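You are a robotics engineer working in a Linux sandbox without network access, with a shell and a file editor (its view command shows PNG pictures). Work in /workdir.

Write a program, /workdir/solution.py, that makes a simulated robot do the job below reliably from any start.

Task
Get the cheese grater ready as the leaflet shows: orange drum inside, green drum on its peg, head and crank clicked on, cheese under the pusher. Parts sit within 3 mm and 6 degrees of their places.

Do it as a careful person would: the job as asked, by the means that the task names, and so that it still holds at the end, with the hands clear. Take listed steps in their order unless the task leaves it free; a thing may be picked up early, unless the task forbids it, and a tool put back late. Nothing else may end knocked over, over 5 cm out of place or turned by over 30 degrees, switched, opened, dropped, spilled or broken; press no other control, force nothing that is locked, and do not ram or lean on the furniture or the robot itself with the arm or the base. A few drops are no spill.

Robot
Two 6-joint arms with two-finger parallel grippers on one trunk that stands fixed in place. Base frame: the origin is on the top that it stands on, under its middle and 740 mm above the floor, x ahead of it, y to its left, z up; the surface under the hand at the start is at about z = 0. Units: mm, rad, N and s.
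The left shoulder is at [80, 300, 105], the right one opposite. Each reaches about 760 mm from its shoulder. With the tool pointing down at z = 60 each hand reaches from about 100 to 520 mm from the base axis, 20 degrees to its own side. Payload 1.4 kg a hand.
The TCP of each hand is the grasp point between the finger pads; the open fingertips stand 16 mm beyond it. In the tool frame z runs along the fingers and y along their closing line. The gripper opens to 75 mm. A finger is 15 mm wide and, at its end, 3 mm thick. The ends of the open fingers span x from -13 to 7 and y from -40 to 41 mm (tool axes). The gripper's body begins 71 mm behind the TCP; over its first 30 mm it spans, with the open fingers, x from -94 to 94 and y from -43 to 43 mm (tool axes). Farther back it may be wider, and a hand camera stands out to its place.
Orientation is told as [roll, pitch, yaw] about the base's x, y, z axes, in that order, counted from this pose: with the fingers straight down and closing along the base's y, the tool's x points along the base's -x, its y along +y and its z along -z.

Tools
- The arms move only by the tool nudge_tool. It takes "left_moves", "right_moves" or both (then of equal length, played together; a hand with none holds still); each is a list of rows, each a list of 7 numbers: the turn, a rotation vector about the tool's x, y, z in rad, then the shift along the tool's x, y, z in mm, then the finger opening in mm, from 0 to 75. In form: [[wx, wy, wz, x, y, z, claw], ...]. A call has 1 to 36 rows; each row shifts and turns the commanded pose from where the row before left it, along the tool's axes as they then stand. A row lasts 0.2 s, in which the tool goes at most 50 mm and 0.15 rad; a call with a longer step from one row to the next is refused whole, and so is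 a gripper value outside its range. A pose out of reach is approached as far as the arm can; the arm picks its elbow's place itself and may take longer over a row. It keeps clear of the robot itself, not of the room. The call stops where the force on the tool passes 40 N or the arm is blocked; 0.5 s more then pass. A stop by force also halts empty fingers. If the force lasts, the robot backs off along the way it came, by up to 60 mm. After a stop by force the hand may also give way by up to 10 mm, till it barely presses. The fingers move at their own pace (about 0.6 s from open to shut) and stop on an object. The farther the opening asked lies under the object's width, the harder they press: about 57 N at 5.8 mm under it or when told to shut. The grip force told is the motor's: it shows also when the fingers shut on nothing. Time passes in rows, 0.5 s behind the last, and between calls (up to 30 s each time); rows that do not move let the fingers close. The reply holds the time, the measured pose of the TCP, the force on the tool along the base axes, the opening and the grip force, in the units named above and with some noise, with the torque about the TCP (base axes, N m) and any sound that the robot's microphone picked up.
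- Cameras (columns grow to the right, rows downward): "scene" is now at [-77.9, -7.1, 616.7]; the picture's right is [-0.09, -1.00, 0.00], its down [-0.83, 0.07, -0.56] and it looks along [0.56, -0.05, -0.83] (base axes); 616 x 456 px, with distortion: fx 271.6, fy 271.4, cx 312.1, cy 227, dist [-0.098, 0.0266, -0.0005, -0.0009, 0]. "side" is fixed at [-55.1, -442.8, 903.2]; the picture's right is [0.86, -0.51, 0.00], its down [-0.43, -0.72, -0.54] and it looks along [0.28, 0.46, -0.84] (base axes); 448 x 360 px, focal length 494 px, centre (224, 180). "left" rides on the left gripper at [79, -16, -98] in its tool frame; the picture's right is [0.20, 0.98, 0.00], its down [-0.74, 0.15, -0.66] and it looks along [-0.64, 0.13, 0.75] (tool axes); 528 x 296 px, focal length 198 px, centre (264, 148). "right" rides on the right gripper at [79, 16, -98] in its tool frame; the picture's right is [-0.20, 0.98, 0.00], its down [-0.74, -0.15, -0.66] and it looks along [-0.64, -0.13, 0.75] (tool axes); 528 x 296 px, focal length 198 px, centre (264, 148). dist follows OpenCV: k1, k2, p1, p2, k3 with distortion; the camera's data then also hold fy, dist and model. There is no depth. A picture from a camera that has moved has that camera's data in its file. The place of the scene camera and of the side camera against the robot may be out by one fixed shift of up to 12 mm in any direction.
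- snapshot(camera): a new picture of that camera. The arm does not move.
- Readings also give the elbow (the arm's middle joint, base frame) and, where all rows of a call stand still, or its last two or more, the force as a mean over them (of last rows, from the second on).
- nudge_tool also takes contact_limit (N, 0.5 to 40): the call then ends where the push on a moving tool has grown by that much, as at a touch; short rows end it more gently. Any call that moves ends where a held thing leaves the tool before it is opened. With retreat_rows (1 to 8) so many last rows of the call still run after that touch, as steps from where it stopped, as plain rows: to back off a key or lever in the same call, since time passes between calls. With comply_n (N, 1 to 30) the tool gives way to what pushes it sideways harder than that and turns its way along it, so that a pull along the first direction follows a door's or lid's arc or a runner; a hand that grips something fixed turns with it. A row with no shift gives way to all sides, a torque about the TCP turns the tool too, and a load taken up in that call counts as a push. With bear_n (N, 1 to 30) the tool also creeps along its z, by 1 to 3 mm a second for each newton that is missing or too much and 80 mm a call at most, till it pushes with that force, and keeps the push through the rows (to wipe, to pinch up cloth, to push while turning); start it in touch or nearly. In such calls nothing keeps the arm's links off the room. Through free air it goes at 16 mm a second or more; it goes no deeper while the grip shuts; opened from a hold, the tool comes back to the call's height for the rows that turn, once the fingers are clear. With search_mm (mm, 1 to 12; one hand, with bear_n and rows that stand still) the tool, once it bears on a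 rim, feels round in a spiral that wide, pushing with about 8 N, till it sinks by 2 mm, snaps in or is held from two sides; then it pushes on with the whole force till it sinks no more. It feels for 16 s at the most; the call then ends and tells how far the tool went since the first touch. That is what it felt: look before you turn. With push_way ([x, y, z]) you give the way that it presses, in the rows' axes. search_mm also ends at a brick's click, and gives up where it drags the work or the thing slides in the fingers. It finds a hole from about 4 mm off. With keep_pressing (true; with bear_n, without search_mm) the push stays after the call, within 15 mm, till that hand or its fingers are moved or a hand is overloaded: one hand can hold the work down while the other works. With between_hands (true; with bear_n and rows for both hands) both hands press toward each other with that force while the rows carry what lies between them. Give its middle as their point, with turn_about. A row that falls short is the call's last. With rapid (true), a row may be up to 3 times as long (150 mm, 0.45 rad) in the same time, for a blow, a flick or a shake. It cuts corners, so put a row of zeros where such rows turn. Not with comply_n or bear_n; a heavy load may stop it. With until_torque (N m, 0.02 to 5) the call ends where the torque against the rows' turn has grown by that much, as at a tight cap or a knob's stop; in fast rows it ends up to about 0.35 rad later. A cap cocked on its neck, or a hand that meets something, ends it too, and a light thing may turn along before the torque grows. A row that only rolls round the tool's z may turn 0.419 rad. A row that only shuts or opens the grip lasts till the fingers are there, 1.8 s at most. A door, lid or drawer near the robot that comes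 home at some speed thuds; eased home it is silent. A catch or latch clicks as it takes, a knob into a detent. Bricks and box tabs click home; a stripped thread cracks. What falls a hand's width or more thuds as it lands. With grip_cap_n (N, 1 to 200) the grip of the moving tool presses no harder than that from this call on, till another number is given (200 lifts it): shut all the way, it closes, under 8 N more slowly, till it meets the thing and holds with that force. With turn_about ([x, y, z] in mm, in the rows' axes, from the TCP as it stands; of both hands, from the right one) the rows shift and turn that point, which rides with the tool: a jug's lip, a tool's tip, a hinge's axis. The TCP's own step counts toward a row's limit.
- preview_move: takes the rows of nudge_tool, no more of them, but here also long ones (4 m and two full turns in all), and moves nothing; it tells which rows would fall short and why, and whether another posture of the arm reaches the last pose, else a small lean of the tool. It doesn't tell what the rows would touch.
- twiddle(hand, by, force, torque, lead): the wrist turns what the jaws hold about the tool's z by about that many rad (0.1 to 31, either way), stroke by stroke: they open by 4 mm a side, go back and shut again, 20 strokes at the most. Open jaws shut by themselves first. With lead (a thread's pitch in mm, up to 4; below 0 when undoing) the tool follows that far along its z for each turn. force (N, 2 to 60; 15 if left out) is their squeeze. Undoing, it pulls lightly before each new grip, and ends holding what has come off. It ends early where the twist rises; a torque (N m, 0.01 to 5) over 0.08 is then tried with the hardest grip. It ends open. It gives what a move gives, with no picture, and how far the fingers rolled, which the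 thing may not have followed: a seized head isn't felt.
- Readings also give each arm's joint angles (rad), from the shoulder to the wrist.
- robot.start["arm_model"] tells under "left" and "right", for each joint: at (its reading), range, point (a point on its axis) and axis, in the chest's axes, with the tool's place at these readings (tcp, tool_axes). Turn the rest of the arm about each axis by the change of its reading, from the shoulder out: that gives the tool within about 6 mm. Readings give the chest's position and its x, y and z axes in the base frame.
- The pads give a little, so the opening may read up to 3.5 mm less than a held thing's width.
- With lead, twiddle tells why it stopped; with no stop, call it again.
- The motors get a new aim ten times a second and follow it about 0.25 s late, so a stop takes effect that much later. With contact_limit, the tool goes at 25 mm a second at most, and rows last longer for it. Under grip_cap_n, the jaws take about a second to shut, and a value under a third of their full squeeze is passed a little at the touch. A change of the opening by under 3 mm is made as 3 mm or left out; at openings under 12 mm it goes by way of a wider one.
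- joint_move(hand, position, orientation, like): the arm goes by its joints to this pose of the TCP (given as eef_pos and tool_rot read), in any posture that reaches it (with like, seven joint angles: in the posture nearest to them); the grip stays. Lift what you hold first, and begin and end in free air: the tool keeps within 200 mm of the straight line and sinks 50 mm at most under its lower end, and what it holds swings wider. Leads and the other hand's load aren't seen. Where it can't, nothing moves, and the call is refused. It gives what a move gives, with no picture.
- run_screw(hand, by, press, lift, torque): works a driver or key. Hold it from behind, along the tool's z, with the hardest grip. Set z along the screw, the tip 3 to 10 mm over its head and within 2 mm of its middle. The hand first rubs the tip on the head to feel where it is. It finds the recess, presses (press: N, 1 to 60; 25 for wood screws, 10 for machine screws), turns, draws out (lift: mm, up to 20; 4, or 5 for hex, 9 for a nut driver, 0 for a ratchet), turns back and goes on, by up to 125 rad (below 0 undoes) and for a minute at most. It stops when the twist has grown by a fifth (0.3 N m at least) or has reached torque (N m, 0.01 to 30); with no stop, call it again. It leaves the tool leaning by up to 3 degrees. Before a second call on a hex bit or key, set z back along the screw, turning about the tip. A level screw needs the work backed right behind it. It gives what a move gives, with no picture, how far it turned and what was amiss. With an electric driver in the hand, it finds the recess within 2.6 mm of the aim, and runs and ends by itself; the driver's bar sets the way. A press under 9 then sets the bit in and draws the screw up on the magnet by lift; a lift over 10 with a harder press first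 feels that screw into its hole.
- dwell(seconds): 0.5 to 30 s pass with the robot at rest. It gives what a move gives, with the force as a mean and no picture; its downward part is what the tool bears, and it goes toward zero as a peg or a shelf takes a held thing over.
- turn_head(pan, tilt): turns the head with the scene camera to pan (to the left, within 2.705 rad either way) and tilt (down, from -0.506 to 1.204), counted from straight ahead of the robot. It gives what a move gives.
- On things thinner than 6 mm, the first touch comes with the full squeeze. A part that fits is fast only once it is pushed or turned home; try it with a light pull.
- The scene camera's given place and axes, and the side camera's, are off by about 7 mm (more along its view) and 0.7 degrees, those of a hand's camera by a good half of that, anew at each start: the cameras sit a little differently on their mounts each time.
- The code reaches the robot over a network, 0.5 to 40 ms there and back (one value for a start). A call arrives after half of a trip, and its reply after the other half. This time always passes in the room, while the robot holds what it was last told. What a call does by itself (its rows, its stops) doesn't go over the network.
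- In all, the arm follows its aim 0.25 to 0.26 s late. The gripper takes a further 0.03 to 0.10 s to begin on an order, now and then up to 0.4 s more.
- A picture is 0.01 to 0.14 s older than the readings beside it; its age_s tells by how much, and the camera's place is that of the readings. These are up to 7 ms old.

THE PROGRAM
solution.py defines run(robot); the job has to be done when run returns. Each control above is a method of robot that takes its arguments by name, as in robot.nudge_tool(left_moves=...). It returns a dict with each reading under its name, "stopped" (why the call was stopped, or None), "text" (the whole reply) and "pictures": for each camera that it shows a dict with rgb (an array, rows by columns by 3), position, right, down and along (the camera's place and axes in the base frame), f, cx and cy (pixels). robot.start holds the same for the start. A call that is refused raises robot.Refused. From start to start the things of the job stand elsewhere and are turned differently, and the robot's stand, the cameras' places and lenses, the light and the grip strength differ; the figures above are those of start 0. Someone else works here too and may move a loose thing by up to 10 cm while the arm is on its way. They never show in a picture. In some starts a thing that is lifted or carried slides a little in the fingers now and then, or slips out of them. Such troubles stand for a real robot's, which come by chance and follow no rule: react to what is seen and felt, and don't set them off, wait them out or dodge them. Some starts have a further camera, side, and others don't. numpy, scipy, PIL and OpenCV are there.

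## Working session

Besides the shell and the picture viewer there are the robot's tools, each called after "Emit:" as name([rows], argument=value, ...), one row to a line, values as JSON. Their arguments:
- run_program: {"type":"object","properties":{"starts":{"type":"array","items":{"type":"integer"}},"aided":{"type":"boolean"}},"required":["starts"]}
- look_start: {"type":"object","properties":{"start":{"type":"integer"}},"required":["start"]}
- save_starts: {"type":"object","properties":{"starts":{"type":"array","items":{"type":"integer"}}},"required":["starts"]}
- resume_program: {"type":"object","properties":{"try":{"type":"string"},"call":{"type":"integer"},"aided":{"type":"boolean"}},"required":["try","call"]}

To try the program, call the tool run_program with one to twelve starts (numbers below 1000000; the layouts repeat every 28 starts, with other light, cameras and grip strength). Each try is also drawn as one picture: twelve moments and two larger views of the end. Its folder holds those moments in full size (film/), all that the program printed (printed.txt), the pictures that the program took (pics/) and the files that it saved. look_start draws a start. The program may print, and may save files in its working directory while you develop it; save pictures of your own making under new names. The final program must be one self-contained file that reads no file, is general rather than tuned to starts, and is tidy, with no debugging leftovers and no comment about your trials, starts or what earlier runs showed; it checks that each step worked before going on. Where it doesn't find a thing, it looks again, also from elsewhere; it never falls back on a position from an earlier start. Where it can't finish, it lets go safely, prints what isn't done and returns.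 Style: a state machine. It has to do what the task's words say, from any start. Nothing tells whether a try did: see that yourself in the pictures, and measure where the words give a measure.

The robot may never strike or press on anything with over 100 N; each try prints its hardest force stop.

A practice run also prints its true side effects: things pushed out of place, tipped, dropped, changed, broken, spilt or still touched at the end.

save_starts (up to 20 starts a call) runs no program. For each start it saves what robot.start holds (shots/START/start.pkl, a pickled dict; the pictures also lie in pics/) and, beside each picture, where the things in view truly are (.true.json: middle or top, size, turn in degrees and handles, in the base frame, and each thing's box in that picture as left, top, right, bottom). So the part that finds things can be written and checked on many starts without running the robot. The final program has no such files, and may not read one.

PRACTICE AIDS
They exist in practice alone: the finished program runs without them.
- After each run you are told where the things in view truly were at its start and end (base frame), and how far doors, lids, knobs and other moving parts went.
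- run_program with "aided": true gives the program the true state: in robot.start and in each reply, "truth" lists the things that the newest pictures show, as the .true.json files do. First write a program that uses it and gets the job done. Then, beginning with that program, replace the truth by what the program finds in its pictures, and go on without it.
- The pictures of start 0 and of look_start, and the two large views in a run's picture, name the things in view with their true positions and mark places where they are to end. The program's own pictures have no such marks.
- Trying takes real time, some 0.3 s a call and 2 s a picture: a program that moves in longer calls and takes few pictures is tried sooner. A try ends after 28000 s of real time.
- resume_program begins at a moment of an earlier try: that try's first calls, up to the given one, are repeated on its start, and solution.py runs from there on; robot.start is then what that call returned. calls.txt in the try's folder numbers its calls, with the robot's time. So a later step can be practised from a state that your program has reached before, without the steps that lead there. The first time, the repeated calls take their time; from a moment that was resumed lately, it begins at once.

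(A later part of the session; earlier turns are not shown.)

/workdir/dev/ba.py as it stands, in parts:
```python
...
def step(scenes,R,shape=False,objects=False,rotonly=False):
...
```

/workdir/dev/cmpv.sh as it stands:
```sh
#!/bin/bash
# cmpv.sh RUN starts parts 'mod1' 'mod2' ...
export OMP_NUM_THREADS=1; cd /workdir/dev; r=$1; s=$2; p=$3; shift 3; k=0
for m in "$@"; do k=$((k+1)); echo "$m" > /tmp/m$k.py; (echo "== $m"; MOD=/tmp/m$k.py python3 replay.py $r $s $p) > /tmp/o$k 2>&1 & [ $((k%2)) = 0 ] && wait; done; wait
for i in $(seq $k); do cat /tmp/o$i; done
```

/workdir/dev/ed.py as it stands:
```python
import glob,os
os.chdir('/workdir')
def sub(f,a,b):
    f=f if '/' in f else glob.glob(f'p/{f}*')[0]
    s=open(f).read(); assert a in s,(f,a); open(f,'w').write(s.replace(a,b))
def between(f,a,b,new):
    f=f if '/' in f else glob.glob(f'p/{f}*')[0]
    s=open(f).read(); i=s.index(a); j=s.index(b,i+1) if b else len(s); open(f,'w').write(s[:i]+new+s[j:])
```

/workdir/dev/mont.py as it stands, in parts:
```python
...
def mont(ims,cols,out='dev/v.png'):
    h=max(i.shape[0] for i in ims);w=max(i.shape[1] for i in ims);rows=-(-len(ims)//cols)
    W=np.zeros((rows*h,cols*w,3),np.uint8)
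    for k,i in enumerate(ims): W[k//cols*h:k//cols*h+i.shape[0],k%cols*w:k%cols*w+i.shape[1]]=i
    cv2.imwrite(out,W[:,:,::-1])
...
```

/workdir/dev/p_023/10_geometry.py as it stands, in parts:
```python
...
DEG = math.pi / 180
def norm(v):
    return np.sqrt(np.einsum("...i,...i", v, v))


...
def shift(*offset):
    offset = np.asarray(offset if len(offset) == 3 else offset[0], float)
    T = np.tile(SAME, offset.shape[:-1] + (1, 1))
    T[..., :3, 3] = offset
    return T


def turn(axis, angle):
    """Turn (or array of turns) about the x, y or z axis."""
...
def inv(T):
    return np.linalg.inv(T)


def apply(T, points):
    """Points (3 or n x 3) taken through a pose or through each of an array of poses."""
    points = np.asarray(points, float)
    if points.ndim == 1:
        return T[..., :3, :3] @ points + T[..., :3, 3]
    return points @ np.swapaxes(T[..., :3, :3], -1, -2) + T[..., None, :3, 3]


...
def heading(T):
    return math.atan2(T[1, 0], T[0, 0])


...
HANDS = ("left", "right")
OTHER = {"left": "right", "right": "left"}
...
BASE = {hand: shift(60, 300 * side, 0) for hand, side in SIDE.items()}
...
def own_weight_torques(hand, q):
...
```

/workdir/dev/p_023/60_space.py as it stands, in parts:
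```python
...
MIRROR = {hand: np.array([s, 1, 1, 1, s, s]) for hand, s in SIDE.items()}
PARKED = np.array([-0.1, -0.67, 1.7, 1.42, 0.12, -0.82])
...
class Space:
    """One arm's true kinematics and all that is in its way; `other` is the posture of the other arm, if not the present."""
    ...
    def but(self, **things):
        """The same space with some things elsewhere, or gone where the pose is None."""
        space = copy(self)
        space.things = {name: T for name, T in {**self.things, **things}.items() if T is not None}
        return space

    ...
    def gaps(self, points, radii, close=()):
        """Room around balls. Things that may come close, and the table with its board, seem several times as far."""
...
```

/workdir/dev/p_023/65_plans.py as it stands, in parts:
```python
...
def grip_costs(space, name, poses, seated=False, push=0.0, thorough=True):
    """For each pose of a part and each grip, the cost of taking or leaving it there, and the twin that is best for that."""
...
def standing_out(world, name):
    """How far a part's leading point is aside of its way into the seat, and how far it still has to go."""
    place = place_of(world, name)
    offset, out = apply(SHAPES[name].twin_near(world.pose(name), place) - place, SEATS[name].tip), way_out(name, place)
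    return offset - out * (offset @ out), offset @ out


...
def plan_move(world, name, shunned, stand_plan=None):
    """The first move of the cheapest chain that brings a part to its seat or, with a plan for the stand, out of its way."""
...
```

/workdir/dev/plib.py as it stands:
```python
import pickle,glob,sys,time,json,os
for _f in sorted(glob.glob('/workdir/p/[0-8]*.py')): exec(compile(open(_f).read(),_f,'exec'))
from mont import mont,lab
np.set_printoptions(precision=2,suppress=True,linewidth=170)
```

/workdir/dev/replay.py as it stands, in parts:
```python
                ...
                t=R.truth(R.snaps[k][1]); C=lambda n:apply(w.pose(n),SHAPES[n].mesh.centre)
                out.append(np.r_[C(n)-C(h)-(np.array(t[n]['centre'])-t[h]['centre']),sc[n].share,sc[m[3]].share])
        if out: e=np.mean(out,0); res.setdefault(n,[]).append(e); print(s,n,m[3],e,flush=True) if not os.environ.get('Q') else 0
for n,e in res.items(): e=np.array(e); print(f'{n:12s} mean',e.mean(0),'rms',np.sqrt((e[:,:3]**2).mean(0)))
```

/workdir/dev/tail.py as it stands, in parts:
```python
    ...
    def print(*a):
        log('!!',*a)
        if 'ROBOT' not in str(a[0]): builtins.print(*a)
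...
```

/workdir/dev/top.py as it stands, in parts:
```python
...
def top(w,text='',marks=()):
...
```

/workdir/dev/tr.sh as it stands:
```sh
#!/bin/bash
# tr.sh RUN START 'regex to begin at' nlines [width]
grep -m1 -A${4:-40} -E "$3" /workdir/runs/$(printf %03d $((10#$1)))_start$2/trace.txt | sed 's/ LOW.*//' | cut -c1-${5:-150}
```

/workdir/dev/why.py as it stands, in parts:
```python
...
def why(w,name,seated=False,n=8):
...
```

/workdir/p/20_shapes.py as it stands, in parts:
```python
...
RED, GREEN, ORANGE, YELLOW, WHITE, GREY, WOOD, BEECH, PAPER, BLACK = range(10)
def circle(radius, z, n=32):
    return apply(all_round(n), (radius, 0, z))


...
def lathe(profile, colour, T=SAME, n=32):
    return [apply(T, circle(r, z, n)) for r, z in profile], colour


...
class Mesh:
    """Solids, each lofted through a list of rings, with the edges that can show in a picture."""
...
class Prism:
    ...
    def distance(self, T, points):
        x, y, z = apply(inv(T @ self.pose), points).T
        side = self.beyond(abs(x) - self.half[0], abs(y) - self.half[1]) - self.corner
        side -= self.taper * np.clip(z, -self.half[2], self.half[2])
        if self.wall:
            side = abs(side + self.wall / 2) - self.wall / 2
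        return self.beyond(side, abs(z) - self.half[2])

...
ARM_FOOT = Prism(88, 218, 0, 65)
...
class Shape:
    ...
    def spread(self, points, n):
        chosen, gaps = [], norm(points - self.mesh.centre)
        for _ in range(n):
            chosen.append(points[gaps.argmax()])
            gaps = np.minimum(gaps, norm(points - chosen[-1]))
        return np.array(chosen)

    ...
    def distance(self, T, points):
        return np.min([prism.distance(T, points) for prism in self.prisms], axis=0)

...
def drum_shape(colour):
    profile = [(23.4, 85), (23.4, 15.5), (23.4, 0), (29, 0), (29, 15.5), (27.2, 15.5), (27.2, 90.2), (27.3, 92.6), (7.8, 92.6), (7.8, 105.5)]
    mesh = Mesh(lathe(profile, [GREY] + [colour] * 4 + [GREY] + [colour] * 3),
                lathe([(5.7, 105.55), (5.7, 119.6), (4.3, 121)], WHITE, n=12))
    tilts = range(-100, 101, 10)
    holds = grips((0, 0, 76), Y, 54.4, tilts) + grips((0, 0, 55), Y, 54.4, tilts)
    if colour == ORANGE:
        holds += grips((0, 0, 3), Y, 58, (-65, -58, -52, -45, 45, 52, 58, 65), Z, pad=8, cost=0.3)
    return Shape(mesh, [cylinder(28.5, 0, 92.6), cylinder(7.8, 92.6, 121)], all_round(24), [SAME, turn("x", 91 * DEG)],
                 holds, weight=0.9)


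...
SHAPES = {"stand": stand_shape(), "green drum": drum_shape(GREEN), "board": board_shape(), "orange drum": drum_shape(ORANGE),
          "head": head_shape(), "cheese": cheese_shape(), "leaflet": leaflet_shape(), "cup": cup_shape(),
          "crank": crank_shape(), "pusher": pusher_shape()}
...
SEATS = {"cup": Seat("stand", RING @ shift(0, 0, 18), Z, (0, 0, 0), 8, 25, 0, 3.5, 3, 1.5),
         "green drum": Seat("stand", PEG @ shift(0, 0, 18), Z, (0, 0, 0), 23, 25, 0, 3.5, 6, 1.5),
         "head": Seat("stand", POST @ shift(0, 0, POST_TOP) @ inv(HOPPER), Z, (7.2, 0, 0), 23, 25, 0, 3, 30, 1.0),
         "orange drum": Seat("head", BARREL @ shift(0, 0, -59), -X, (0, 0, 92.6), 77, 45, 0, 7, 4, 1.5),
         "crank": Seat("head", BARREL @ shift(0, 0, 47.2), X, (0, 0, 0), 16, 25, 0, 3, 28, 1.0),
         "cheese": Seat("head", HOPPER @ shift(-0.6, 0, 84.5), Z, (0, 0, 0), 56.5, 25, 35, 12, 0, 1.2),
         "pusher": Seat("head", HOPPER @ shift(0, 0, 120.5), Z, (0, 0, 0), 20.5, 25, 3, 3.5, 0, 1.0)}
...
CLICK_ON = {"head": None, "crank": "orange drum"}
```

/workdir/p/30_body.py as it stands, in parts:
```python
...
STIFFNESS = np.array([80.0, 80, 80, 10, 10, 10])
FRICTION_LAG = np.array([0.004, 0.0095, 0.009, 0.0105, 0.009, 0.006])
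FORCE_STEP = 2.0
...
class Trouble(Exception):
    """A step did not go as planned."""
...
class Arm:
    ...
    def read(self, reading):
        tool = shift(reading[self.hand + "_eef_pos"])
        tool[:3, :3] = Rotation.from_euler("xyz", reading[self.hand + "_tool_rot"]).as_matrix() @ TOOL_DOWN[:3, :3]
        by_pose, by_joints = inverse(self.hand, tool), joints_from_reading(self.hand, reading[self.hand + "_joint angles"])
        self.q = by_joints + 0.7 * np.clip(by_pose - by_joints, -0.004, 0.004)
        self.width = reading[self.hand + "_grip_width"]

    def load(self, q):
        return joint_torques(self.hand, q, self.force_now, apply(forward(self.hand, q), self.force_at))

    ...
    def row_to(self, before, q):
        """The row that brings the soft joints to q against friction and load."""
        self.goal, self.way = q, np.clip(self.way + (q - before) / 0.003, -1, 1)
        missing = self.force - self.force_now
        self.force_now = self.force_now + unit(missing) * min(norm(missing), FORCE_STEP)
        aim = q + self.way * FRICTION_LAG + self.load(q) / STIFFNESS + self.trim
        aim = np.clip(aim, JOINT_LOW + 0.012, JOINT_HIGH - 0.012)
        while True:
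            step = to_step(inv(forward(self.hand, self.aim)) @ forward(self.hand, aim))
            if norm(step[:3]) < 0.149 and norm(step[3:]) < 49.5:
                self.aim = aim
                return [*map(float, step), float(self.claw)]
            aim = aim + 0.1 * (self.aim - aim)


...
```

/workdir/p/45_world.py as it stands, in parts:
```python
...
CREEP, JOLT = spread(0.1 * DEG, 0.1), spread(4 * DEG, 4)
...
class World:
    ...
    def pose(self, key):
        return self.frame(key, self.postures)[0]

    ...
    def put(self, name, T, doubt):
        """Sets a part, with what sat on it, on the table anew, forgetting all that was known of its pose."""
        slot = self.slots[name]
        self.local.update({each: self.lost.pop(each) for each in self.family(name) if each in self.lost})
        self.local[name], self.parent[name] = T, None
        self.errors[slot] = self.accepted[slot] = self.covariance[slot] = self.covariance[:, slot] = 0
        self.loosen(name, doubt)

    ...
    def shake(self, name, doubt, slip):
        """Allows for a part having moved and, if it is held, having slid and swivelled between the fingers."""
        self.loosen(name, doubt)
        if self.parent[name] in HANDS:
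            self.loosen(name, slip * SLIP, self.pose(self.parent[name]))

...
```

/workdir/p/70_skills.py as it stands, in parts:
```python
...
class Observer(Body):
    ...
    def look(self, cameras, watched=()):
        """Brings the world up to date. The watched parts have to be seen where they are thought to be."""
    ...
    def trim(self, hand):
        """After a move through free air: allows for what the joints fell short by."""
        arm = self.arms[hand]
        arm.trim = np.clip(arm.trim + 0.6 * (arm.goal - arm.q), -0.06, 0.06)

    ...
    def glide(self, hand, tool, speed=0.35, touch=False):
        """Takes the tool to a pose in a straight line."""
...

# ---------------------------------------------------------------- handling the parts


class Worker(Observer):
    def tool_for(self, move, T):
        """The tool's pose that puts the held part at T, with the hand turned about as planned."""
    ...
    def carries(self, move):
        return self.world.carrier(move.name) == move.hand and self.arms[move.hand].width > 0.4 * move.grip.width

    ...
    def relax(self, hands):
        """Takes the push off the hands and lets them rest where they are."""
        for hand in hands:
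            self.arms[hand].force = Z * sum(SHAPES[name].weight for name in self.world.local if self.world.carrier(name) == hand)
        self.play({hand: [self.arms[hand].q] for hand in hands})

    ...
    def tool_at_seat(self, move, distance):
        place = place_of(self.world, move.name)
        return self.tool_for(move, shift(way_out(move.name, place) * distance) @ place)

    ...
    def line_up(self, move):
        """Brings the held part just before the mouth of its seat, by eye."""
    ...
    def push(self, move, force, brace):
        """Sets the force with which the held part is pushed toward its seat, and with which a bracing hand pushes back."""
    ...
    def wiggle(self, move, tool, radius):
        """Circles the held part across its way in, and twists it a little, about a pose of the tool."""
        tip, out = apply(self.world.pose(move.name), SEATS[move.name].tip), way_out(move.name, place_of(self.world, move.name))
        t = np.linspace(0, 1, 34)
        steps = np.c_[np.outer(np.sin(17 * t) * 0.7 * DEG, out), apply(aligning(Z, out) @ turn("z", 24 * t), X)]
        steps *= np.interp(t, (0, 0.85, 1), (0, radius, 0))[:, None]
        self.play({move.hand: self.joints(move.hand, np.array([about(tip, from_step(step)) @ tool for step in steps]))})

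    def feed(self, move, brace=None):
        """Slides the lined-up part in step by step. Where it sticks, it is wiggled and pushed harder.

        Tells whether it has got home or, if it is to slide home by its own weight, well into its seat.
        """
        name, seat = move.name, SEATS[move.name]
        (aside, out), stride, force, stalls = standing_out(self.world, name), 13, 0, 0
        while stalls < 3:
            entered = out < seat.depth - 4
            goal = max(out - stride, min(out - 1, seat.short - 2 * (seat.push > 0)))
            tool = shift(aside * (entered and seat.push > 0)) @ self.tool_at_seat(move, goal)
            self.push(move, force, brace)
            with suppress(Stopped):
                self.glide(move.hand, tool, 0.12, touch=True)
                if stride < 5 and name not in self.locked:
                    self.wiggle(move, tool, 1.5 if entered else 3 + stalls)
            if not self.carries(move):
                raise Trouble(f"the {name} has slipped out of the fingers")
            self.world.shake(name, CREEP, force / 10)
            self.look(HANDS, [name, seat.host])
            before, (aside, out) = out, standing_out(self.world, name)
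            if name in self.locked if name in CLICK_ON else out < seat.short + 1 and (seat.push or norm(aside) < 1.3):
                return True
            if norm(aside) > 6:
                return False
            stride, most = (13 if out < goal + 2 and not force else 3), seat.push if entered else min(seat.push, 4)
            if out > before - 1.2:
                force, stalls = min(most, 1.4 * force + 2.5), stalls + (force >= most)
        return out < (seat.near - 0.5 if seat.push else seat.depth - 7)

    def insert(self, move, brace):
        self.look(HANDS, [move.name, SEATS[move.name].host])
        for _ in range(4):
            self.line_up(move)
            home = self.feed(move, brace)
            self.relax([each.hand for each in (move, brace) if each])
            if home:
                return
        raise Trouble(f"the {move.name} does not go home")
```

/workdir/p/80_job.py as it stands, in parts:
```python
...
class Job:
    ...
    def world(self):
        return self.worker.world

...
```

```bash
cd /workdir/dev; export OMP_NUM_THREADS=1; cat > feeds.py <<'E'
import re,glob,sys,numpy as np
from plib import SEATS
S={}
for d in sorted(glob.glob(f'/workdir/runs/{sys.argv[1]}_start*')):
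    L=open(d+'/trace.txt').read()
    for m in re.finditer(r'TAKE \[(\d+)\] t=\d+ cpu=\d+ ([a-z ]+?) (left|right) seated=True.*?\n(RELEASE|RECOVER) \[(\d+)\]',L,re.S):
        n=m[2]; parts=m[0].split('line up')[1:]
        for k,p in enumerate(parts):
            r=[(np.linalg.norm([float(x) for x in a.split()]),float(o)) for a,o in re.findall(n+r' \S+ aside\((.*?)\) out (\S+)',p)]
            ins=[a for a,o in r if o<SEATS[n].depth+2]
            if ins: S.setdefault(n,[]).append(f'{max(ins):.1f}'+('' if k==len(parts)-1 and m[4]=='RELEASE' else f'F({d.split("start")[1]})'))
for n,v in S.items(): print(n,' '.join(sorted(v)))
E
python3 feeds.py '02[35]'; ./tr.sh 25 7 'out of the right' 0; grep -B12 'out of the right' ../runs/025_start7/trace.txt | cut -c1-170;  grep -B9 -A8 'stand is not' ../runs/025_start14/trace.txt | cut -c1-170
```

```text
cup 0.5 0.8 0.9 1.0 1.0 1.1 1.2 1.3 1.3 1.3 1.4 1.4 1.6 1.7 1.8 1.8 1.8 2.2F(15) 2.5
green drum 0.4 0.6 0.6 0.6 0.9 1.1 1.1 1.2 1.3 1.5 1.5 1.5 1.5 1.5 1.6 2.1 3.0 3.3
head 0.7 0.8 0.9 0.9 0.9 0.9 1.0 1.0 1.2 1.2 1.3 1.4 1.6F(8) 1.7 1.7 1.9 2.4 2.4
orange drum 0.9 1.0 1.0 1.1 1.1 1.2 1.3 1.4 1.4 1.5 1.5 1.5 1.5F(9) 1.6 1.8 2.2F(9) 2.5 2.6 2.9 3.4 3.4 3.5
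crank 1.2 1.3 1.5 1.6 1.7 1.8 12.9F(16) 13.8F(16) 14.2F(16) 2.0 2.0 2.1 2.2 2.2 2.4 2.6 2.8 2.8 3.3 3.3 3.6 6.1F(16)
cheese 0.6 1.1 1.1 1.3 1.5 1.7 1.9 2.1 2.2 2.3 2.5 2.6 2.7 2.8F(15) 3.0F(15) 3.1 3.1F(15) 3.2 3.3 3.5
pusher 0.5 0.5 0.6 0.8 0.8 0.9 1.0 1.1 1.3 1.3 1.3F(13) 1.6 1.9 1.9 1.9 2.2 2.4F(13) 2.7F(4) 3.2 3.2F(13) 5.7
!! set_aside: a pose is out of the right arm's reach
  [66] claw left 50 -> 50.2 force 0.0
  [67] claw left 68 -> 68.2 force 0.0
  [70] pusher 0.90/153 err(-1.5 2.8 -1.3) dyaw -0.1 tilt 0.4/0
CHOOSE [70] t=164 cpu=35
TAKE [70] t=164 cpu=37 stand right seated=False cost 1.5 w51 at(40.1 -35.3 78.0) z(0.0 -0.0 -1.0)->(0.0 0.0 -1.0) (153.8 -133.1 10.7)->(278.0 -26.0 12.0)
  [73] stand 0.90/292 err(-0.2 1.9 1.7) dyaw 0.0 tilt 1.9/2
  [75] stand 0.87/326 err(-0.1 1.9 1.7) dyaw -0.0 tilt 1.9/2
  [77] stand 0.90/324 err(-0.1 1.9 1.8) dyaw -0.0 tilt 1.8/2
  [78] claw right 0 -> 51.5 force 51.0
  [80] stand 0.86/346 err(-0.7 1.9 3.0) dyaw 0.5 tilt 16.6/17
SET_ASIDE [80] t=181 cpu=38
  [82] stand 0.88/350 err(-0.0 1.3 1.1) dyaw 0.4 tilt 8.5/9
!! set_aside: a pose is out of the right arm's reach
  [60] stand 0.65/345 err(1.4 5.3 -1.2) dyaw 1.1 tilt 14.6/15
  [62] stand 0.36/300 err(12.0 8.8 17.1) dyaw 0.4 tilt 4.1/15
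  [66] stand 0.79/549 err(5.8 0.9 0.5) dyaw 0.6 tilt 14.9/15
  [68] stand 0.66/281 err(10.4 4.0 1.5) dyaw -0.4 tilt 10.1/10
RELEASE [69] t=163 cpu=36
  [71] claw right 55 -> 54.8 force 0.1
  [72] claw right 75 -> 74.7 force 0.0
  [75] stand 0.34/375 err(14.3 10.3 19.6) dyaw 0.6 tilt 3.9/0
  [79] stand 0.36/637 err(14.2 10.3 19.7) dyaw 0.6 tilt 3.9/0
!! release: the stand is not where it was
RECOVER [79] t=170 cpu=38
SURVEY [80] t=172 cpu=38
  [111] green drum 0.73/946 err(6.2 2.2 -0.6) dyaw 0.0 tilt 0.1/0
  [111] cheese 0.90/226 err(6.0 1.8 1.1) dyaw 0.7 tilt 1.7/0
  [111] pusher 0.77/507 err(4.0 2.5 -0.2) dyaw 1.3 tilt 1.4/0
  [111] stand 0.89/1900 err(5.4 2.0 0.8) dyaw 0.4 tilt 0.3/0
  [111] cup 0.85/966 err(5.2 3.0 0.8) dyaw 0.0 tilt 0.5/0
  [111] crank 0.84/482 err(5.4 1.0 0.6) dyaw -0.2 tilt 0.9/0
```

```bash
cd /workdir/dev; cat > stands.py <<'E'
import re,glob,sys
for d in sorted(glob.glob(f'/workdir/runs/{sys.argv[1]}_start*')):
    L=open(d+'/trace.txt').read()
    for m in re.finditer(r'TAKE \[(\d+)\] t=\d+ cpu=\d+ stand (left|right) seated=False cost (\S+).*?\n(CHOOSE|RECOVER)',L,re.S):
        a=m[0][m[0].find('claw'):]
        print(d.split('start')[1],m[2],m[3],re.findall(r'force (\S+)',a)[:1],' '.join(f'{s}:{t}/{T}' for s,t,T in re.findall(r'stand (\S+)/\d+ .*?tilt (\d+)\.\d/(\d+)',a)),m[4])
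E
python3 stands.py '02[35]'; for s in 15 13; do ./tr.sh 25 $s "TAKE.*$([ $s = 15 ] && echo cheese || echo pusher).*True" 70 150 | grep -v ' head \| ft ' | sed -E 's/ err\(.*\) dyaw/ dyaw/' | grep -E 'TAKE|aside|line' | head -22; done
```

```text
2 right 2.5 ['51.5'] 0.80:1/1 0.81:1/1 0.86:1/1 0.86:0/1 0.86:0/0 CHOOSE
20 right 1.4 ['51.3'] 0.80:3/3 0.80:1/1 0.83:0/0 0.82:0/1 0.85:0/0 CHOOSE
5 right 1.7 ['49.6'] 0.87:0/2 0.88:0/1 0.82:1/2 0.83:0/1 0.84:0/0 CHOOSE
8 right 2.7 ['52.1'] 0.80:1/2 0.83:0/0 0.93:1/1 0.92:0/1 0.89:0/0 CHOOSE
9 right 1.2 ['58.5'] 0.90:1/3 0.91:0/1 0.82:0/1 0.81:0/1 0.84:0/0 CHOOSE
1 right 3.8 ['53.4'] 0.84:2/3 0.81:0/1 0.92:0/1 0.93:0/1 0.90:0/0 CHOOSE
10 right 2.2 ['53.6'] 0.86:2/2 0.87:0/1 0.90:0/1 0.92:0/0 0.90:0/0 CHOOSE
11 right 2.8 ['55.6'] 0.82:1/2 0.81:1/1 0.92:0/0 0.91:0/0 0.85:0/0 CHOOSE
12 right 1.6 ['53.7'] 0.89:5/6 0.87:0/1 0.91:1/2 0.90:0/1 0.91:0/0 CHOOSE
13 right 1.4 ['49.5'] 0.80:0/0 0.80:0/1 0.83:0/1 0.84:0/1 0.89:0/0 CHOOSE
14 right 13.1 ['56.4'] 0.70:14/15 0.65:14/15 0.36:4/15 0.79:14/15 0.66:10/10 0.34:3/0 0.36:3/0 RECOVER
15 right 0.6 ['56.4'] 0.83:3/4 0.83:1/2 0.80:1/1 0.81:0/1 0.86:0/0 CHOOSE
16 right 3.6 ['49.6'] 0.86:0/1 0.85:2/2 0.95:1/1 0.94:0/0 0.90:0/0 CHOOSE
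18 right 2.3 ['49.8'] 0.85:0/1 0.83:0/1 0.85:0/0 0.85:0/1 0.86:0/0 CHOOSE
4 right 1.7 ['58.7'] 0.87:4/4 0.89:0/1 0.89:1/0 0.90:1/1 0.83:0/0 CHOOSE
6 right 1.5 ['57.4'] 0.80:2/3 0.79:0/1 0.89:0/0 0.89:0/1 0.86:0/0 CHOOSE
7 right 1.5 ['51.0'] 0.86:16/17 0.88:8/9 RECOVER
7 right 1.5 ['50.8'] 0.88:10/11 0.90:4/4 0.84:0/0 0.82:0/1 0.83:0/0 CHOOSE
TAKE [471] t=798 cpu=93 cheese left seated=True cost 2.7 w36 at(-8.7 0.0 36.0) z(0.8 -0.3 -0.5)->(0.8 -0.2 -0.5) (198.2 -168.4 13.3)->(272.0 -26.5 183
  [485] cheese 0.63/139 aside(-1.1 0.8 0.0) out 80.6 ang 0.8 TRUE(0.5 -1.6 80.0) dyaw 5.5 tilt 2.0/2
    line up
  [488] cheese 0.63/142 aside(1.4 -2.2 -0.1) out 67.8 ang 0.5 TRUE(2.5 -4.6 68.0) dyaw 5.0 tilt 1.0/2
  [491] cheese 0.65/140 aside(1.3 -1.7 -0.0) out 66.2 ang 0.2 TRUE(2.5 -3.6 66.0) dyaw 5.1 tilt 1.3/2
  [494] cheese 0.65/142 aside(0.8 -0.4 -0.0) out 62.9 ang 0.2 TRUE(2.5 -2.6 63.0) dyaw 5.0 tilt 1.7/2
  [497] cheese 0.55/93 aside(0.6 -1.1 -0.0) out 54.5 ang 3.1 TRUE(3.5 -2.6 56.0) dyaw 5.6 tilt 1.3/2
  [501] cheese 0.72/91 aside(2.6 -1.5 -0.1) out 54.0 ang 4.6 TRUE(4.5 -2.6 55.0) dyaw 5.0 tilt 3.1/4
  [505] cheese 0.74/94 aside(0.7 0.1 -0.0) out 55.2 ang 1.1 TRUE(3.5 -1.6 56.0) dyaw 4.7 tilt 0.7/1
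  [509] cheese 0.69/94 aside(1.4 1.1 -0.0) out 55.3 ang 0.7 TRUE(4.5 -0.6 56.0) dyaw 4.7 tilt 1.1/0
    line up
  [513] cheese 0.47/143 aside(-0.2 -0.2 0.0) out 69.4 ang 0.3 TRUE(3.5 -1.6 70.0) dyaw 5.2 tilt 1.8/1
  [516] cheese 0.56/143 aside(1.6 -0.4 -0.0) out 67.6 ang 0.3 TRUE(5.5 -1.6 68.0) dyaw 5.6 tilt 1.4/1
  [519] cheese 0.65/142 aside(1.7 -1.0 -0.1) out 63.8 ang 0.3 TRUE(5.5 -2.6 64.0) dyaw 5.5 tilt 1.4/1
  [522] cheese 0.60/141 aside(0.6 0.5 -0.0) out 61.7 ang 0.3 TRUE(4.5 -1.6 62.0) dyaw 5.4 tilt 1.7/1
  [525] cheese 0.56/116 aside(0.6 -3.0 -0.0) out 56.2 ang 1.2 TRUE(4.5 -3.6 57.0) dyaw 5.4 tilt 1.4/2
  [529] cheese 0.52/117 aside(0.7 -0.4 -0.0) out 56.0 ang 0.4 TRUE(4.5 -1.6 56.0) dyaw 5.5 tilt 1.3/1
  [533] cheese 0.55/116 aside(2.2 -0.3 -0.1) out 56.2 ang 0.6 TRUE(5.5 -1.6 56.0) dyaw 5.7 tilt 1.2/1
  [537] cheese 0.51/117 aside(0.7 -1.5 -0.0) out 56.2 ang 0.7 TRUE(4.5 -2.6 56.0) dyaw 5.5 tilt 1.1/1
    line up
  [541] cheese 0.51/142 aside(-0.0 0.3 0.0) out 69.0 ang 0.3 TRUE(4.5 -0.6 69.0) dyaw 5.4 tilt 1.7/2
  [544] cheese 0.58/142 aside(1.6 0.2 -0.0) out 67.0 ang 0.3 TRUE(5.5 -1.6 67.0) dyaw 5.7 tilt 1.5/1
TAKE [438] t=706 cpu=86 pusher left seated=True cost 1.6 w52 at(0.0 3.9 59.7) z(0.0 -0.1 -1.0)->(1.0 -0.2 -0.2) (418.4 249.5 19.3)->(267.7 -58.9 219.0
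  [450] pusher 0.71/324 aside(-0.8 1.9 0.0) out 45.9 ang 0.9 TRUE(-1.5 0.0 46.0) dyaw 1.0 tilt 0.9/2
    line up
  [453] pusher 0.72/299 aside(-0.3 3.7 0.1) out 30.0 ang 0.6 TRUE(-0.5 -1.0 32.0) dyaw 2.1 tilt 1.9/3
  [456] pusher 0.71/301 aside(-0.5 -0.1 -0.0) out 29.6 ang 0.7 TRUE(-0.5 -4.0 32.0) dyaw 2.2 tilt 2.4/3
  [459] pusher 0.74/239 aside(-0.3 -3.2 -0.1) out 19.6 ang 0.8 TRUE(-0.5 -5.0 21.0) dyaw 2.1 tilt 1.4/2
  [463] pusher 0.74/237 aside(2.5 0.1 0.0) out 18.7 ang 0.9 TRUE(2.5 -2.0 20.0) dyaw 2.7 tilt 1.7/2
  [467] pusher 0.74/232 aside(0.5 0.8 0.0) out 16.7 ang 0.3 TRUE(0.5 -1.0 18.0) dyaw 2.2 tilt 2.5/3
  [470] pusher 0.72/231 aside(1.8 0.1 0.0) out 17.0 ang 2.5 TRUE(2.5 0.0 19.0) dyaw 1.7 tilt 1.1/2
  [474] pusher 0.72/233 aside(1.1 -0.3 -0.0) out 17.0 ang 0.9 TRUE(2.5 -2.0 19.0) dyaw 2.2 tilt 1.7/2
    line up
  [478] pusher 0.67/299 aside(2.2 0.8 0.0) out 32.6 ang 0.3 TRUE(4.5 -1.0 35.0) dyaw 2.1 tilt 2.1/2
  [481] pusher 0.65/299 aside(1.2 2.2 0.1) out 26.9 ang 0.7 TRUE(3.5 0.0 29.0) dyaw 2.2 tilt 2.8/3
  [484] pusher 0.67/300 aside(1.0 -1.0 -0.0) out 28.1 ang 0.4 TRUE(3.5 -2.0 30.0) dyaw 2.0 tilt 2.0/2
  [487] pusher 0.63/299 aside(-0.2 1.6 0.1) out 24.3 ang 1.1 TRUE(2.5 -1.0 26.0) dyaw 1.9 tilt 3.0/2
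  [490] pusher 0.67/301 aside(0.1 -2.1 -0.1) out 28.7 ang 0.5 TRUE(2.5 -3.0 31.0) dyaw 1.7 tilt 1.4/1
  [493] pusher 0.71/242 aside(0.1 -0.8 -0.0) out 19.6 ang 1.1 TRUE(2.5 -2.0 21.0) dyaw 1.7 tilt 1.0/1
  [497] pusher 0.74/240 aside(1.0 0.8 0.0) out 20.4 ang 0.5 TRUE(3.5 -1.0 22.0) dyaw 1.7 tilt 1.8/2
  [501] pusher 0.71/288 aside(1.6 1.8 0.0) out 21.6 ang 0.6 TRUE(3.5 1.0 23.0) dyaw 1.3 tilt 1.4/2
  [505] pusher 0.62/287 aside(0.3 0.8 0.0) out 21.1 ang 0.4 TRUE(2.5 -1.0 22.0) dyaw 1.8 tilt 2.2/3
    line up
  [509] pusher 0.66/301 aside(1.2 0.4 -0.0) out 35.0 ang 0.4 TRUE(3.5 -1.0 36.0) dyaw 1.8 tilt 1.8/2
```

```bash
cd /workdir/dev; export OMP_NUM_THREADS=1; cat > e1.py <<'E'
from ed import *
sub('dev/replay.py',"sc[m[3]].share])","sc[m[3]].share,(((heading(w.pose(n))-heading(w.pose(h)))/DEG-t[n]['yaw']+t[h]['yaw']+45)%90-45)*(t[n]['tilt']<10 and not SHAPES[n].round)])")
sub('dev/replay.py',"np.sqrt((e[:,:3]**2).mean(0))","np.sqrt((e[:,[0,1,2,5]]**2).mean(0))")
sub('20','''profile = [(23.4, 85), (23.4, 15.5), (23.4, 0), (29, 0), (29, 15.5), (27.2, 15.5), (27.2, 90.2), (27.3, 92.6), (7.8, 92.6), (7.8, 105.5)]
    mesh = Mesh(lathe(profile, [GREY] + [colour] * 4 + [GREY] + [colour] * 3),''','''profile = [(24, 85), (24, 15.5), (24, 0), (29.1, 0), (29.1, 15.5), (27.3, 15.5), (27.3, 89.3), (27.6, 92.3), (25, 95), (7.6, 95),
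               (7.6, 105.3)]
    mesh = Mesh(lathe(profile, [GREY] + [colour] * 4 + [GREY] + [colour] * 4),''')
sub('20','lathe([(5.7, 105.55)','lathe([(5.7, 105.35)')
sub('30','FRICTION_LAG = np.array([0.004, 0.0095, 0.009, 0.0105, 0.009, 0.006])','''# How far friction makes each joint trail its aim, and how that grows with each N m that it bears.
FRICTION_LAG, LAG_PER_TORQUE = np.array([(3.9, 4.2, 4.2, 10, 7.3, 5.9), (1.2, 1.33, 1.0, 0, 6, 6)]) / 1000''')
sub('30','''        aim = q + self.way * FRICTION_LAG + self.load(q) / STIFFNESS + self.trim
''','''        lag = FRICTION_LAG + LAG_PER_TORQUE * abs(own_weight_torques(self.hand, q) - self.load(q))
        aim = q + self.way * lag + self.load(q) / STIFFNESS + self.trim
''')
E
python3 e1.py;  ./cmpv.sh 25 4,6,7,10,11,12 che,pus pass > t.out & sleep 1;  python3 replay.py 25 13,14,15,16,18 che,pus; wait; cat t.out
```

```text
13 cheese right [ 0.46 -0.02  0.07  0.88  0.53  0.63]
13 pusher left [-0.92  0.57 -0.94  0.84  0.6   0.58]
14 cheese left [-0.48 -0.29  0.11  0.84  0.58  1.37]
14 pusher left [ 0.12 -0.02 -0.17  0.89  0.7   0.16]
15 cheese left [-0.06  0.12 -0.52  0.87  0.59  1.37]
15 pusher left [-0.45 -0.14  0.7   0.86  0.75 -1.51]
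16 cheese left [0.14 0.12 0.4  0.85 0.56 0.  ]
16 pusher left [-0.17  1.23  0.96  0.82  0.63  0.3 ]
18 cheese right [0.24 0.07 0.13 0.84 0.59 0.  ]
18 pusher left [-0.74  0.41 -0.57  0.81  0.82 -0.12]
cheese       mean [ 0.06 -0.    0.04  0.85  0.57  0.67] rms [0.32 0.16 0.31 0.91]
pusher       mean [-0.43  0.41 -0.01  0.84  0.7  -0.12] rms [0.58 0.64 0.73 0.74]
== pass
4 cheese right [-0.21  0.24  0.69  0.88  0.25  0.66]
4 pusher left [0.69 0.67 0.63 0.9  0.78 0.15]
6 cheese right [-0.1   0.02  0.07  0.8   0.59  0.  ]
6 pusher left [ 0.2  -0.7   0.3   0.88  0.55 -1.38]
7 cheese right [-0.22  0.85  0.64  0.91  0.54  0.  ]
7 pusher left [ 0.29  0.21  1.19  0.82  0.77 -0.41]
10 cheese right [ 0.49  0.4   0.83  0.88  0.53 -1.08]
10 pusher left [0.88 0.81 1.35 0.84 0.65 0.58]
11 cheese right [-0.17 -0.55 -0.07  0.9   0.51  0.  ]
11 pusher left [ 0.85 -0.04  0.8   0.82  0.72  0.22]
12 cheese right [ 0.86 -0.81  0.    0.85  0.61 -1.51]
12 pusher left [-0.03  0.51  0.21  0.76  0.62  0.01]
cheese       mean [ 0.11  0.02  0.36  0.87  0.51 -0.32] rms [0.43 0.56 0.51 0.81]
pusher       mean [ 0.48  0.24  0.75  0.84  0.68 -0.14] rms [0.59 0.56 0.86 0.64]
```

```bash
cd /workdir/dev; export OMP_NUM_THREADS=1; cat > e1.py <<'E'
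from ed import *
between('70','    def feed(',None,'''    def feed(self, move, brace=None):
        """Slides the lined-up part in step by step. Where it sticks, it is wiggled and pushed harder.

        Tells whether it has got home or, if it is to slide home by its own weight, well into its seat.
        """
        name, seat = move.name, SEATS[move.name]
        (aside, out), stride, force, stalls = standing_out(self.world, name), LONG_STRIDE, 0, 0
        while stalls < 3:
            entered = out < seat.depth - 4
            goal = max(out - stride, min(out - 1, -2) if seat.push else seat.short)
            tool = shift(aside * (entered and seat.push > 0)) @ self.tool_at_seat(move, goal)
            self.push(move, force, brace)
            with suppress(Stopped):
                self.glide(move.hand, tool, 0.12, touch=True)
                if stride == SHORT_STRIDE and name not in self.locked:
                    self.wiggle(move, tool, 1.5 if entered else 3 + stalls)
            if not self.carries(move):
                raise Trouble(f"the {name} has slipped out of the fingers")
            self.world.shake(name, CREEP, force / 10)
            self.look(HANDS, [name, seat.host])
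            before, (aside, out) = out, standing_out(self.world, name)
            if name in self.locked if name in CLICK_ON else out < seat.short + 1.2 and (seat.push or norm(aside) < 1.2):
                return True
            if norm(aside) > 4.2 * seat.slack:
                return False
            stride = LONG_STRIDE if out < goal + 2 and not force else SHORT_STRIDE
            if stride == LONG_STRIDE and not seat.push:
                self.trim(move.hand)
            if out > before - 1.2:
                most = seat.push if entered else min(seat.push, 4)
                force, stalls = min(most, 1.4 * force + 2.5), stalls + (force >= most)
        given_way = standing_out(self.world, brace.name)[1] if brace else 0
        return out + given_way < (seat.near - 0.5 if seat.push else seat.depth - 7)

    def insert(self, move, brace):
        self.look(HANDS, [move.name, SEATS[move.name].host])
        for _ in range(5):
            if brace and standing_out(self.world, brace.name)[1] > 1.5:
                self.feed(brace)
                self.relax([brace.hand])
            self.line_up(move)
            home = self.feed(move, brace)
            self.relax([each.hand for each in (move, brace) if each])
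            if home:
                return
        raise Trouble(f"the {move.name} does not go home")


''')
sub('70','''# ---------------------------------------------------------------- handling the parts

''','''# ---------------------------------------------------------------- handling the parts

LONG_STRIDE, SHORT_STRIDE = 13, 3

''')
sub('20','56.5, 25, 35, 12, 0, 1.2','56.5, 25, 36, 12, 0, 1.2')
E
python3 e1.py; cat why.py top.py | head -70; python3 - <<'E'
import pickle,glob
for f in glob.glob('/workdir/runs/02[35]_*/log.pkl'):
    log,_=pickle.load(open(f,'rb'))
    print(f[14:-8],[(n[:4],r['heard']) for n,a,r in log if isinstance(r,dict) and r.get('heard')])
E
```

```text
from top import *
def why(w,name,seated=False,n=8):
    sh=SHAPES[name]; T=place_of(w,name) if seated else w.pose(name); rows=[]
    for h in HANDS:
        sp=Space(w,h,PARKED*MIRROR[OTHER[h]]); c,_=grip_costs(sp,name,T[None],seated=seated)
        for k,g in enumerate(sh.grips):
            for tw in sh.twins:
                t=T@tw@g.pose
                if t[2,2]>.2: continue
                q=sp.joints(np.array([t,t@BACK,shift(0,0,LIFT)@t])); jr=joint_room(q)
                cl=sp.clearance(q,g.opening,('board',name))
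                rows.append((min(jr.min()*100,cl.min()),h,k,t[:3,2],jr,cl,c[0,k]))
    for r in sorted(rows,key=lambda r:-r[0])[:n]: print(*r[1:])
if __name__=='__main__': why(load(sys.argv[1]),sys.argv[2])
"""top view of a world"""
from fake import *
def load(s):
    W=World([]); vars(W).update(pickle.load(open(f'/tmp/fw{s}.pkl','rb'))); W.postures={h:Posture(*v) for h,v in W.postures.items()}; return W
def top(w,text='',marks=()):
    k=.5; im=np.full((330,600,3),235,np.uint8); P=lambda p:np.int32(np.c_[(560-p[...,1].ravel())*k,(640-p[...,0].ravel())*k])
    col={'stand':(200,60,60),'green drum':(0,160,0),'orange drum':(255,140,0),'head':(130,0,0),'cheese':(230,200,0),'cup':(150,150,160),'crank':(200,0,200),'pusher':(90,90,255),'board':(220,200,160),'leaflet':(190,190,190)}
    for n in sorted(w.local,key=lambda n:(n!='board',n!='stand')):
        m=SHAPES[n].mesh
        for t in apply(w.pose(n),m.vertices)[m.faces]: cv2.fillConvexPoly(im,P(t),col[n])
    for h in HANDS: cv2.fillConvexPoly(im,P(apply(BASE[h],rectangle(72,200,0))),(0,0,0))
    for m in marks: cv2.circle(im,tuple(P(np.array(m[:3]))[0]),int(m[3]*k) if len(m)>3 else 2,(0,0,0),1)
    cv2.line(im,tuple(P(np.array([0,w.walls[1]]))[0]),tuple(P(np.array([700,w.walls[1]]))[0]),(0,0,0),2)
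    cv2.putText(im,text,(5,15),0,.5,(0,0,0)); return im
if __name__=='__main__': mont([top(load(s),s) for s in sys.argv[1:]],2,'/workdir/dev/v.png')
025_start12 [('nudg', 'snap'), ('nudg', 'snap')]
025_start1 [('nudg', 'snap'), ('nudg', 'snap')]
023_start20 [('nudg', 'snap'), ('nudg', 'snap')]
023_start9 [('nudg', 'snap'), ('nudg', 'snap')]
025_start10 [('nudg', 'snap'), ('nudg', 'snap')]
025_start15 [('nudg', 'snap'), ('nudg', 'snap')]
023_start8 [('nudg', 'snap'), ('nudg', 'snap')]
025_start14 [('nudg', 'snap'), ('nudg', 'snap')]
023_start17 [('nudg', 'snap'), ('nudg', 'snap')]
023_start2 [('nudg', 'snap'), ('nudg', 'snap')]
025_start6 [('nudg', 'snap'), ('nudg', 'snap')]
025_start18 [('nudg', 'snap'), ('nudg', 'snap')]
025_start16 [('nudg', 'snap'), ('nudg', 'snap')]
025_start7 [('nudg', 'snap'), ('nudg', 'snap')]
023_start5 [('nudg', 'snap'), ('nudg', 'snap')]
025_start13 [('nudg', 'snap'), ('nudg', 'snap')]
025_start11 [('nudg', 'snap'), ('nudg', 'snap')]
025_start4 [('nudg', 'snap'), ('nudg', 'snap')]
```

```bash
cd /workdir/dev; export OMP_NUM_THREADS=1; cat > fw.py <<'E'
"""fw.py RUN START [idx]: put a run's world into /tmp/fwSTART.pkl for top.py / why.py"""
import pickle,sys
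log,snaps=pickle.load(open(f'/workdir/runs/{int(sys.argv[1]):03d}_start{sys.argv[2]}/log.pkl','rb'))
i=int(sys.argv[3]) if len(sys.argv)>3 else 1e9
open(f'/tmp/fw{sys.argv[2]}.pkl','wb').write([s for s in snaps if s[1]<=i][-1][2])
E
python3 fw.py 25 1; python3 why.py 1 cheese; python3 top.py 1; cat ../p/60_space.py | sed -n 1,85p
```

```text
right 9 [-0.07 -0.05 -1.  ] [0.44 0.19 0.24] [ 2.92 19.65 15.12] inf
right 1 [ 0.06  0.71 -0.71] [0.43 0.22 0.3 ] [8.26 2.24 2.74] inf
right 2 [-0.38 -0.18 -0.91] [0.29 0.06 0.11] [-2.76  4.67  2.04] inf
right 10 [-0.23 -0.12 -0.97] [0.36 0.12 0.17] [-2.79 14.15 17.67] inf
right 0 [ 0.15  0.59 -0.79] [0.35 0.23 0.32] [ 7.02 -4.75 -4.48] inf
right 11 [-0.38 -0.18 -0.91] [0.28 0.04 0.09] [-5.13 12.08  2.48] inf
right 0 [-0.07 -0.05 -1.  ] [0.49 0.23 0.29] [-6.74 15.99 19.87] inf
right 10 [ 0.06  0.71 -0.71] [0.4  0.16 0.23] [ 4.74 -3.29 -7.73] inf
# ---------------------------------------------------------------- free space and routes

MIRROR = {hand: np.array([s, 1, 1, 1, s, s]) for hand, s in SIDE.items()}
PARKED = np.array([-0.1, -0.67, 1.7, 1.42, 0.12, -0.82])
OVERVIEWS = np.array([(0.14, 0.3, 1.28, 1.42, -0.6, 1.9), (-1.04, -0.3, 1.69, 1.42, -0.21, 0.91),
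                      (-1.18, -0.33, 1.67, 1.42, 0.63, -1.89), (-0.43, -0.18, 0.99, 1.33, -0.14, -1.65),
                      (-0.42, 0.33, 0.81, 1.09, -0.5, -1.9), (-0.38, -0.7, 2.02, 1.42, 0.66, -1.9), PARKED])
TALLEST_PART, NEAREST_WALLS, LEAST_WRIST_REACH = 160.0, np.array([660.0, 430]), 40.0
JOINT_LEVERS = np.array([400, 450, 400, 220, 170, 90])


def ball_gaps(points, balls):
    """Distance from each point to the nearest of some balls."""
    points, centres = np.float32(points), np.float32(balls[..., :3])
    squares = norm(points)[..., None] ** 2 + norm(centres)[..., None, :] ** 2 - 2 * points @ np.swapaxes(centres, -1, -2)
    return (np.sqrt(np.maximum(squares, 0)) - np.float32(balls[..., None, :, 3])).min(-1)


def part_balls(name, T):
    return np.c_[apply(T, SHAPES[name].points), np.full(len(SHAPES[name].points), 2)]


class Space:
    """One arm's true kinematics and all that is in its way; `other` is the posture of the other arm, if not the present."""

    def __init__(self, world, hand, other=None):
        self.hand, self.base, self.zero = hand, world.base(hand), world.joint_errors(hand, world.postures[hand])[0]
        self.things = {name: world.pose(name) for name in world.local if world.carrier(name) != hand}
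        self.floor, self.walls = (0, world.walls - 12) if self.things else (TALLEST_PART, NEAREST_WALLS)
        self.load = np.vstack([np.zeros((0, 4)), *[part_balls(name, inv(world.pose(hand)) @ world.pose(name))
                                                   for name in world.local if world.carrier(name) == hand]])
        self.balls = TRUNK_BALLS
        self.avoid_other(world, world.postures[OTHER[hand]].q if other is None else other)

    def avoid_other(self, world, q):
        hand = OTHER[self.hand]
        centres, radii = robot_balls(hand, q + world.error(hand, "zero"), hand_balls(hand, world.postures[hand].width))
        self.balls = np.vstack([self.balls, np.c_[apply(world.base(hand), centres), radii]])

    def but(self, **things):
        """The same space with some things elsewhere, or gone where the pose is None."""
        space = copy(self)
        space.things = {name: T for name, T in {**self.things, **things}.items() if T is not None}
        return space

    def joints(self, tools):
        return inverse(self.hand, inv(self.base) @ tools) - self.zero

    def joints_leaning(self, tools):
        """Joint angles for tool poses, with the tool leaning outward a little where the wrist cannot bend far enough."""
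        q = self.joints(tools)
        pivot = shift(tools[..., :3, 3]) @ turn("z", q[..., 0])
        return self.joints(pivot @ turn("y", np.clip(1.6 * (JOINT_HIGH[3] - 0.045 - q[..., 3]), -0.2, 0)) @ inv(pivot) @ tools)

    def tool(self, q):
        return self.base @ forward(self.hand, q + self.zero)

    def gaps(self, points, radii, close=()):
        """Room around balls. Things that may come close, and the table with its board, seem several times as far."""
        flat, radii = points.reshape(-1, 3), np.broadcast_to(radii, points.shape[:-1]).ravel()
        gaps = np.minimum((flat[:, 2] - self.floor - radii) * (4 if "board" in close else 1), (self.walls - flat[:, :2]).min(1) - radii)
        for name, T in self.things.items():
            shape = SHAPES[name]
            near = np.flatnonzero((abs(apply(inv(T), flat) - shape.mesh.centre) - shape.mesh.half).max(1) - radii < 60)
            gaps[near] = np.minimum(gaps[near], (shape.distance(T, flat[near]) - radii[near]) * (4 if name in close else 1))
        return gaps.reshape(points.shape[:-1])

    def clearance(self, q, opening, close=(), loaded=False):
        """Least room around the arm for each row of joint angles."""
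        in_tool = hand_balls(self.hand, opening)
        centres, radii = robot_balls(self.hand, q + self.zero, np.vstack([in_tool, self.load]) if loaded else in_tool)
        centres = apply(self.base, centres)
        upper, tool = len(ARM_BALLS[1]), sum(map(len, ARM_BALLS.values()))
        own = np.dstack([centres[:, :upper + 3], np.broadcast_to(radii[:upper + 3], (len(q), upper + 3))])
        wrist = link_frames(self.hand, q * (0, 1, 1, 1, 1, 1))[4][:, 0, 3] - BASE[self.hand][0, 3]
        as_read = apply(forward(self.hand, q), in_tool[..., :3])
        as_read[..., 1] = abs(as_read[..., 1])
        return np.min([wrist - LEAST_WRIST_REACH, self.gaps(centres[:, upper - 2:], radii[upper - 2:], close).min(1),
                       (ball_gaps(centres[:, upper - 1:], self.balls) - radii[upper - 1:]).min(1),
                       (ball_gaps(centres[:, tool:], own) - radii[tool:]).min(1),
                       (ARM_FOOT.distance(BASE["left"], as_read).T - in_tool[..., 3]).min(1)], axis=0)

    def route(self, start, goal, opening):
        """Corners of a way for the arm and its load that keeps well clear of things, except where its ends do not."""
        rng, ends = np.random.default_rng(0), np.array([start, goal])
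```

View /workdir/dev/v.png

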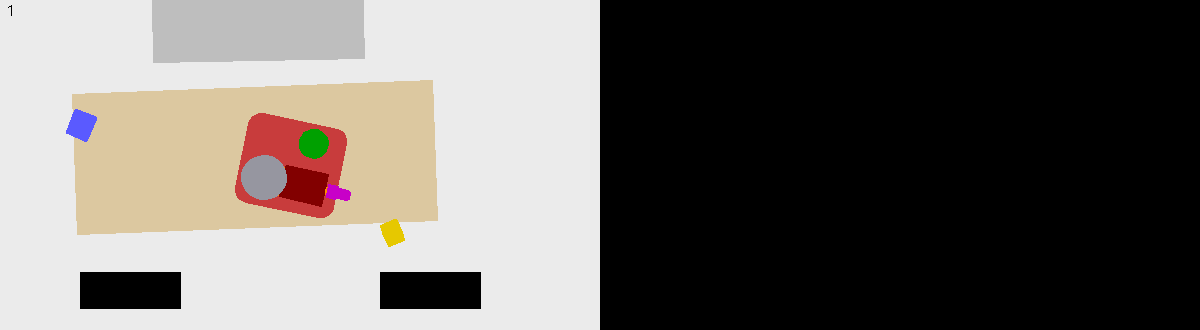

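```bash
cd /workdir/dev; export OMP_NUM_THREADS=1; cat > reach.py <<'E'
"""reach.py parts N: where can a part not be gripped, with the grater built up to its step"""
from top import *
rng=np.random.default_rng(1); ims=[]
for name in [n for n in SEATS if n[:3] in sys.argv[1]]:
    w=load(1); order=list(SEATS)
    for n in order[order.index(name):]: w.local.pop(n); w.parent[n]=None
    im=top(w,name); sh=SHAPES[name]; bad=tot=0
    while tot<int(sys.argv[2]):
        x,y=rng.uniform((110,-560),(500,480)); B=w.pose('board'); on=(abs(apply(inv(B),(x,y,0)))[:2]<(360,140)).all()
        k=rng.integers(len(sh.rests)) if rng.random()<.5 else 0
        T=shift(x,y,12*on)@turn('z',rng.uniform(0,7))@sh.rests[k]
        w.local.pop(name,None); sp=Space(w,'left').but(board=None)
        if abs(apply(inv(w.pose('stand')),(x,y,0)))[:2].max()<85: T=shift(0,0,18.5)@T; lim=-2
        else: lim=0
        P=apply(T,sh.points)
        if sp.gaps(P+(0,0,2),0).min()<lim or ARM_FOOT.distance(BASE['left'],P*np.c_[np.ones(48),np.sign(P[:,1]),np.ones(48)]).min()<-8: continue
        w.put(name,T,spread(.01,1)); tot+=1
        if os.environ.get('FULL'):
            try: c=plan_move(w,name,[]).cost
            except NoWay: c=np.inf
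        else: c=min(grip_costs(Space(w,h,PARKED*MIRROR[OTHER[h]]),name,T[None])[0].min() for h in HANDS)
        bad+=c==np.inf; p=(int((560-y)/2),int((640-x)/2))
        if c==np.inf: cv2.putText(im,str(k),(p[0]-4,p[1]+4),0,.45,(255,0,255),2)
        else: cv2.circle(im,p,1,(0,90,0),-1)
    ims.append(im); print(name,bad/tot,flush=True)
mont(ims,2,sys.argv[3] if len(sys.argv)>3 else 'v.png')
E
time (python3 reach.py cup,gre,hea,ora 500 v1.png & python3 reach.py cra,che,pus 500 v2.png; wait); python3 -c "
import cv2,numpy as np
cv2.imwrite('v.png',np.vstack([cv2.imread('v1.png'),cv2.imread('v2.png')]))"
```

```text
crank 0.1
cup 0.342
cheese 0.06
pusher 0.046
green drum 0.016
head 0.038
orange drum 0.018
real	2m28.370s
user	2m53.577s
sys	0m17.945s
```

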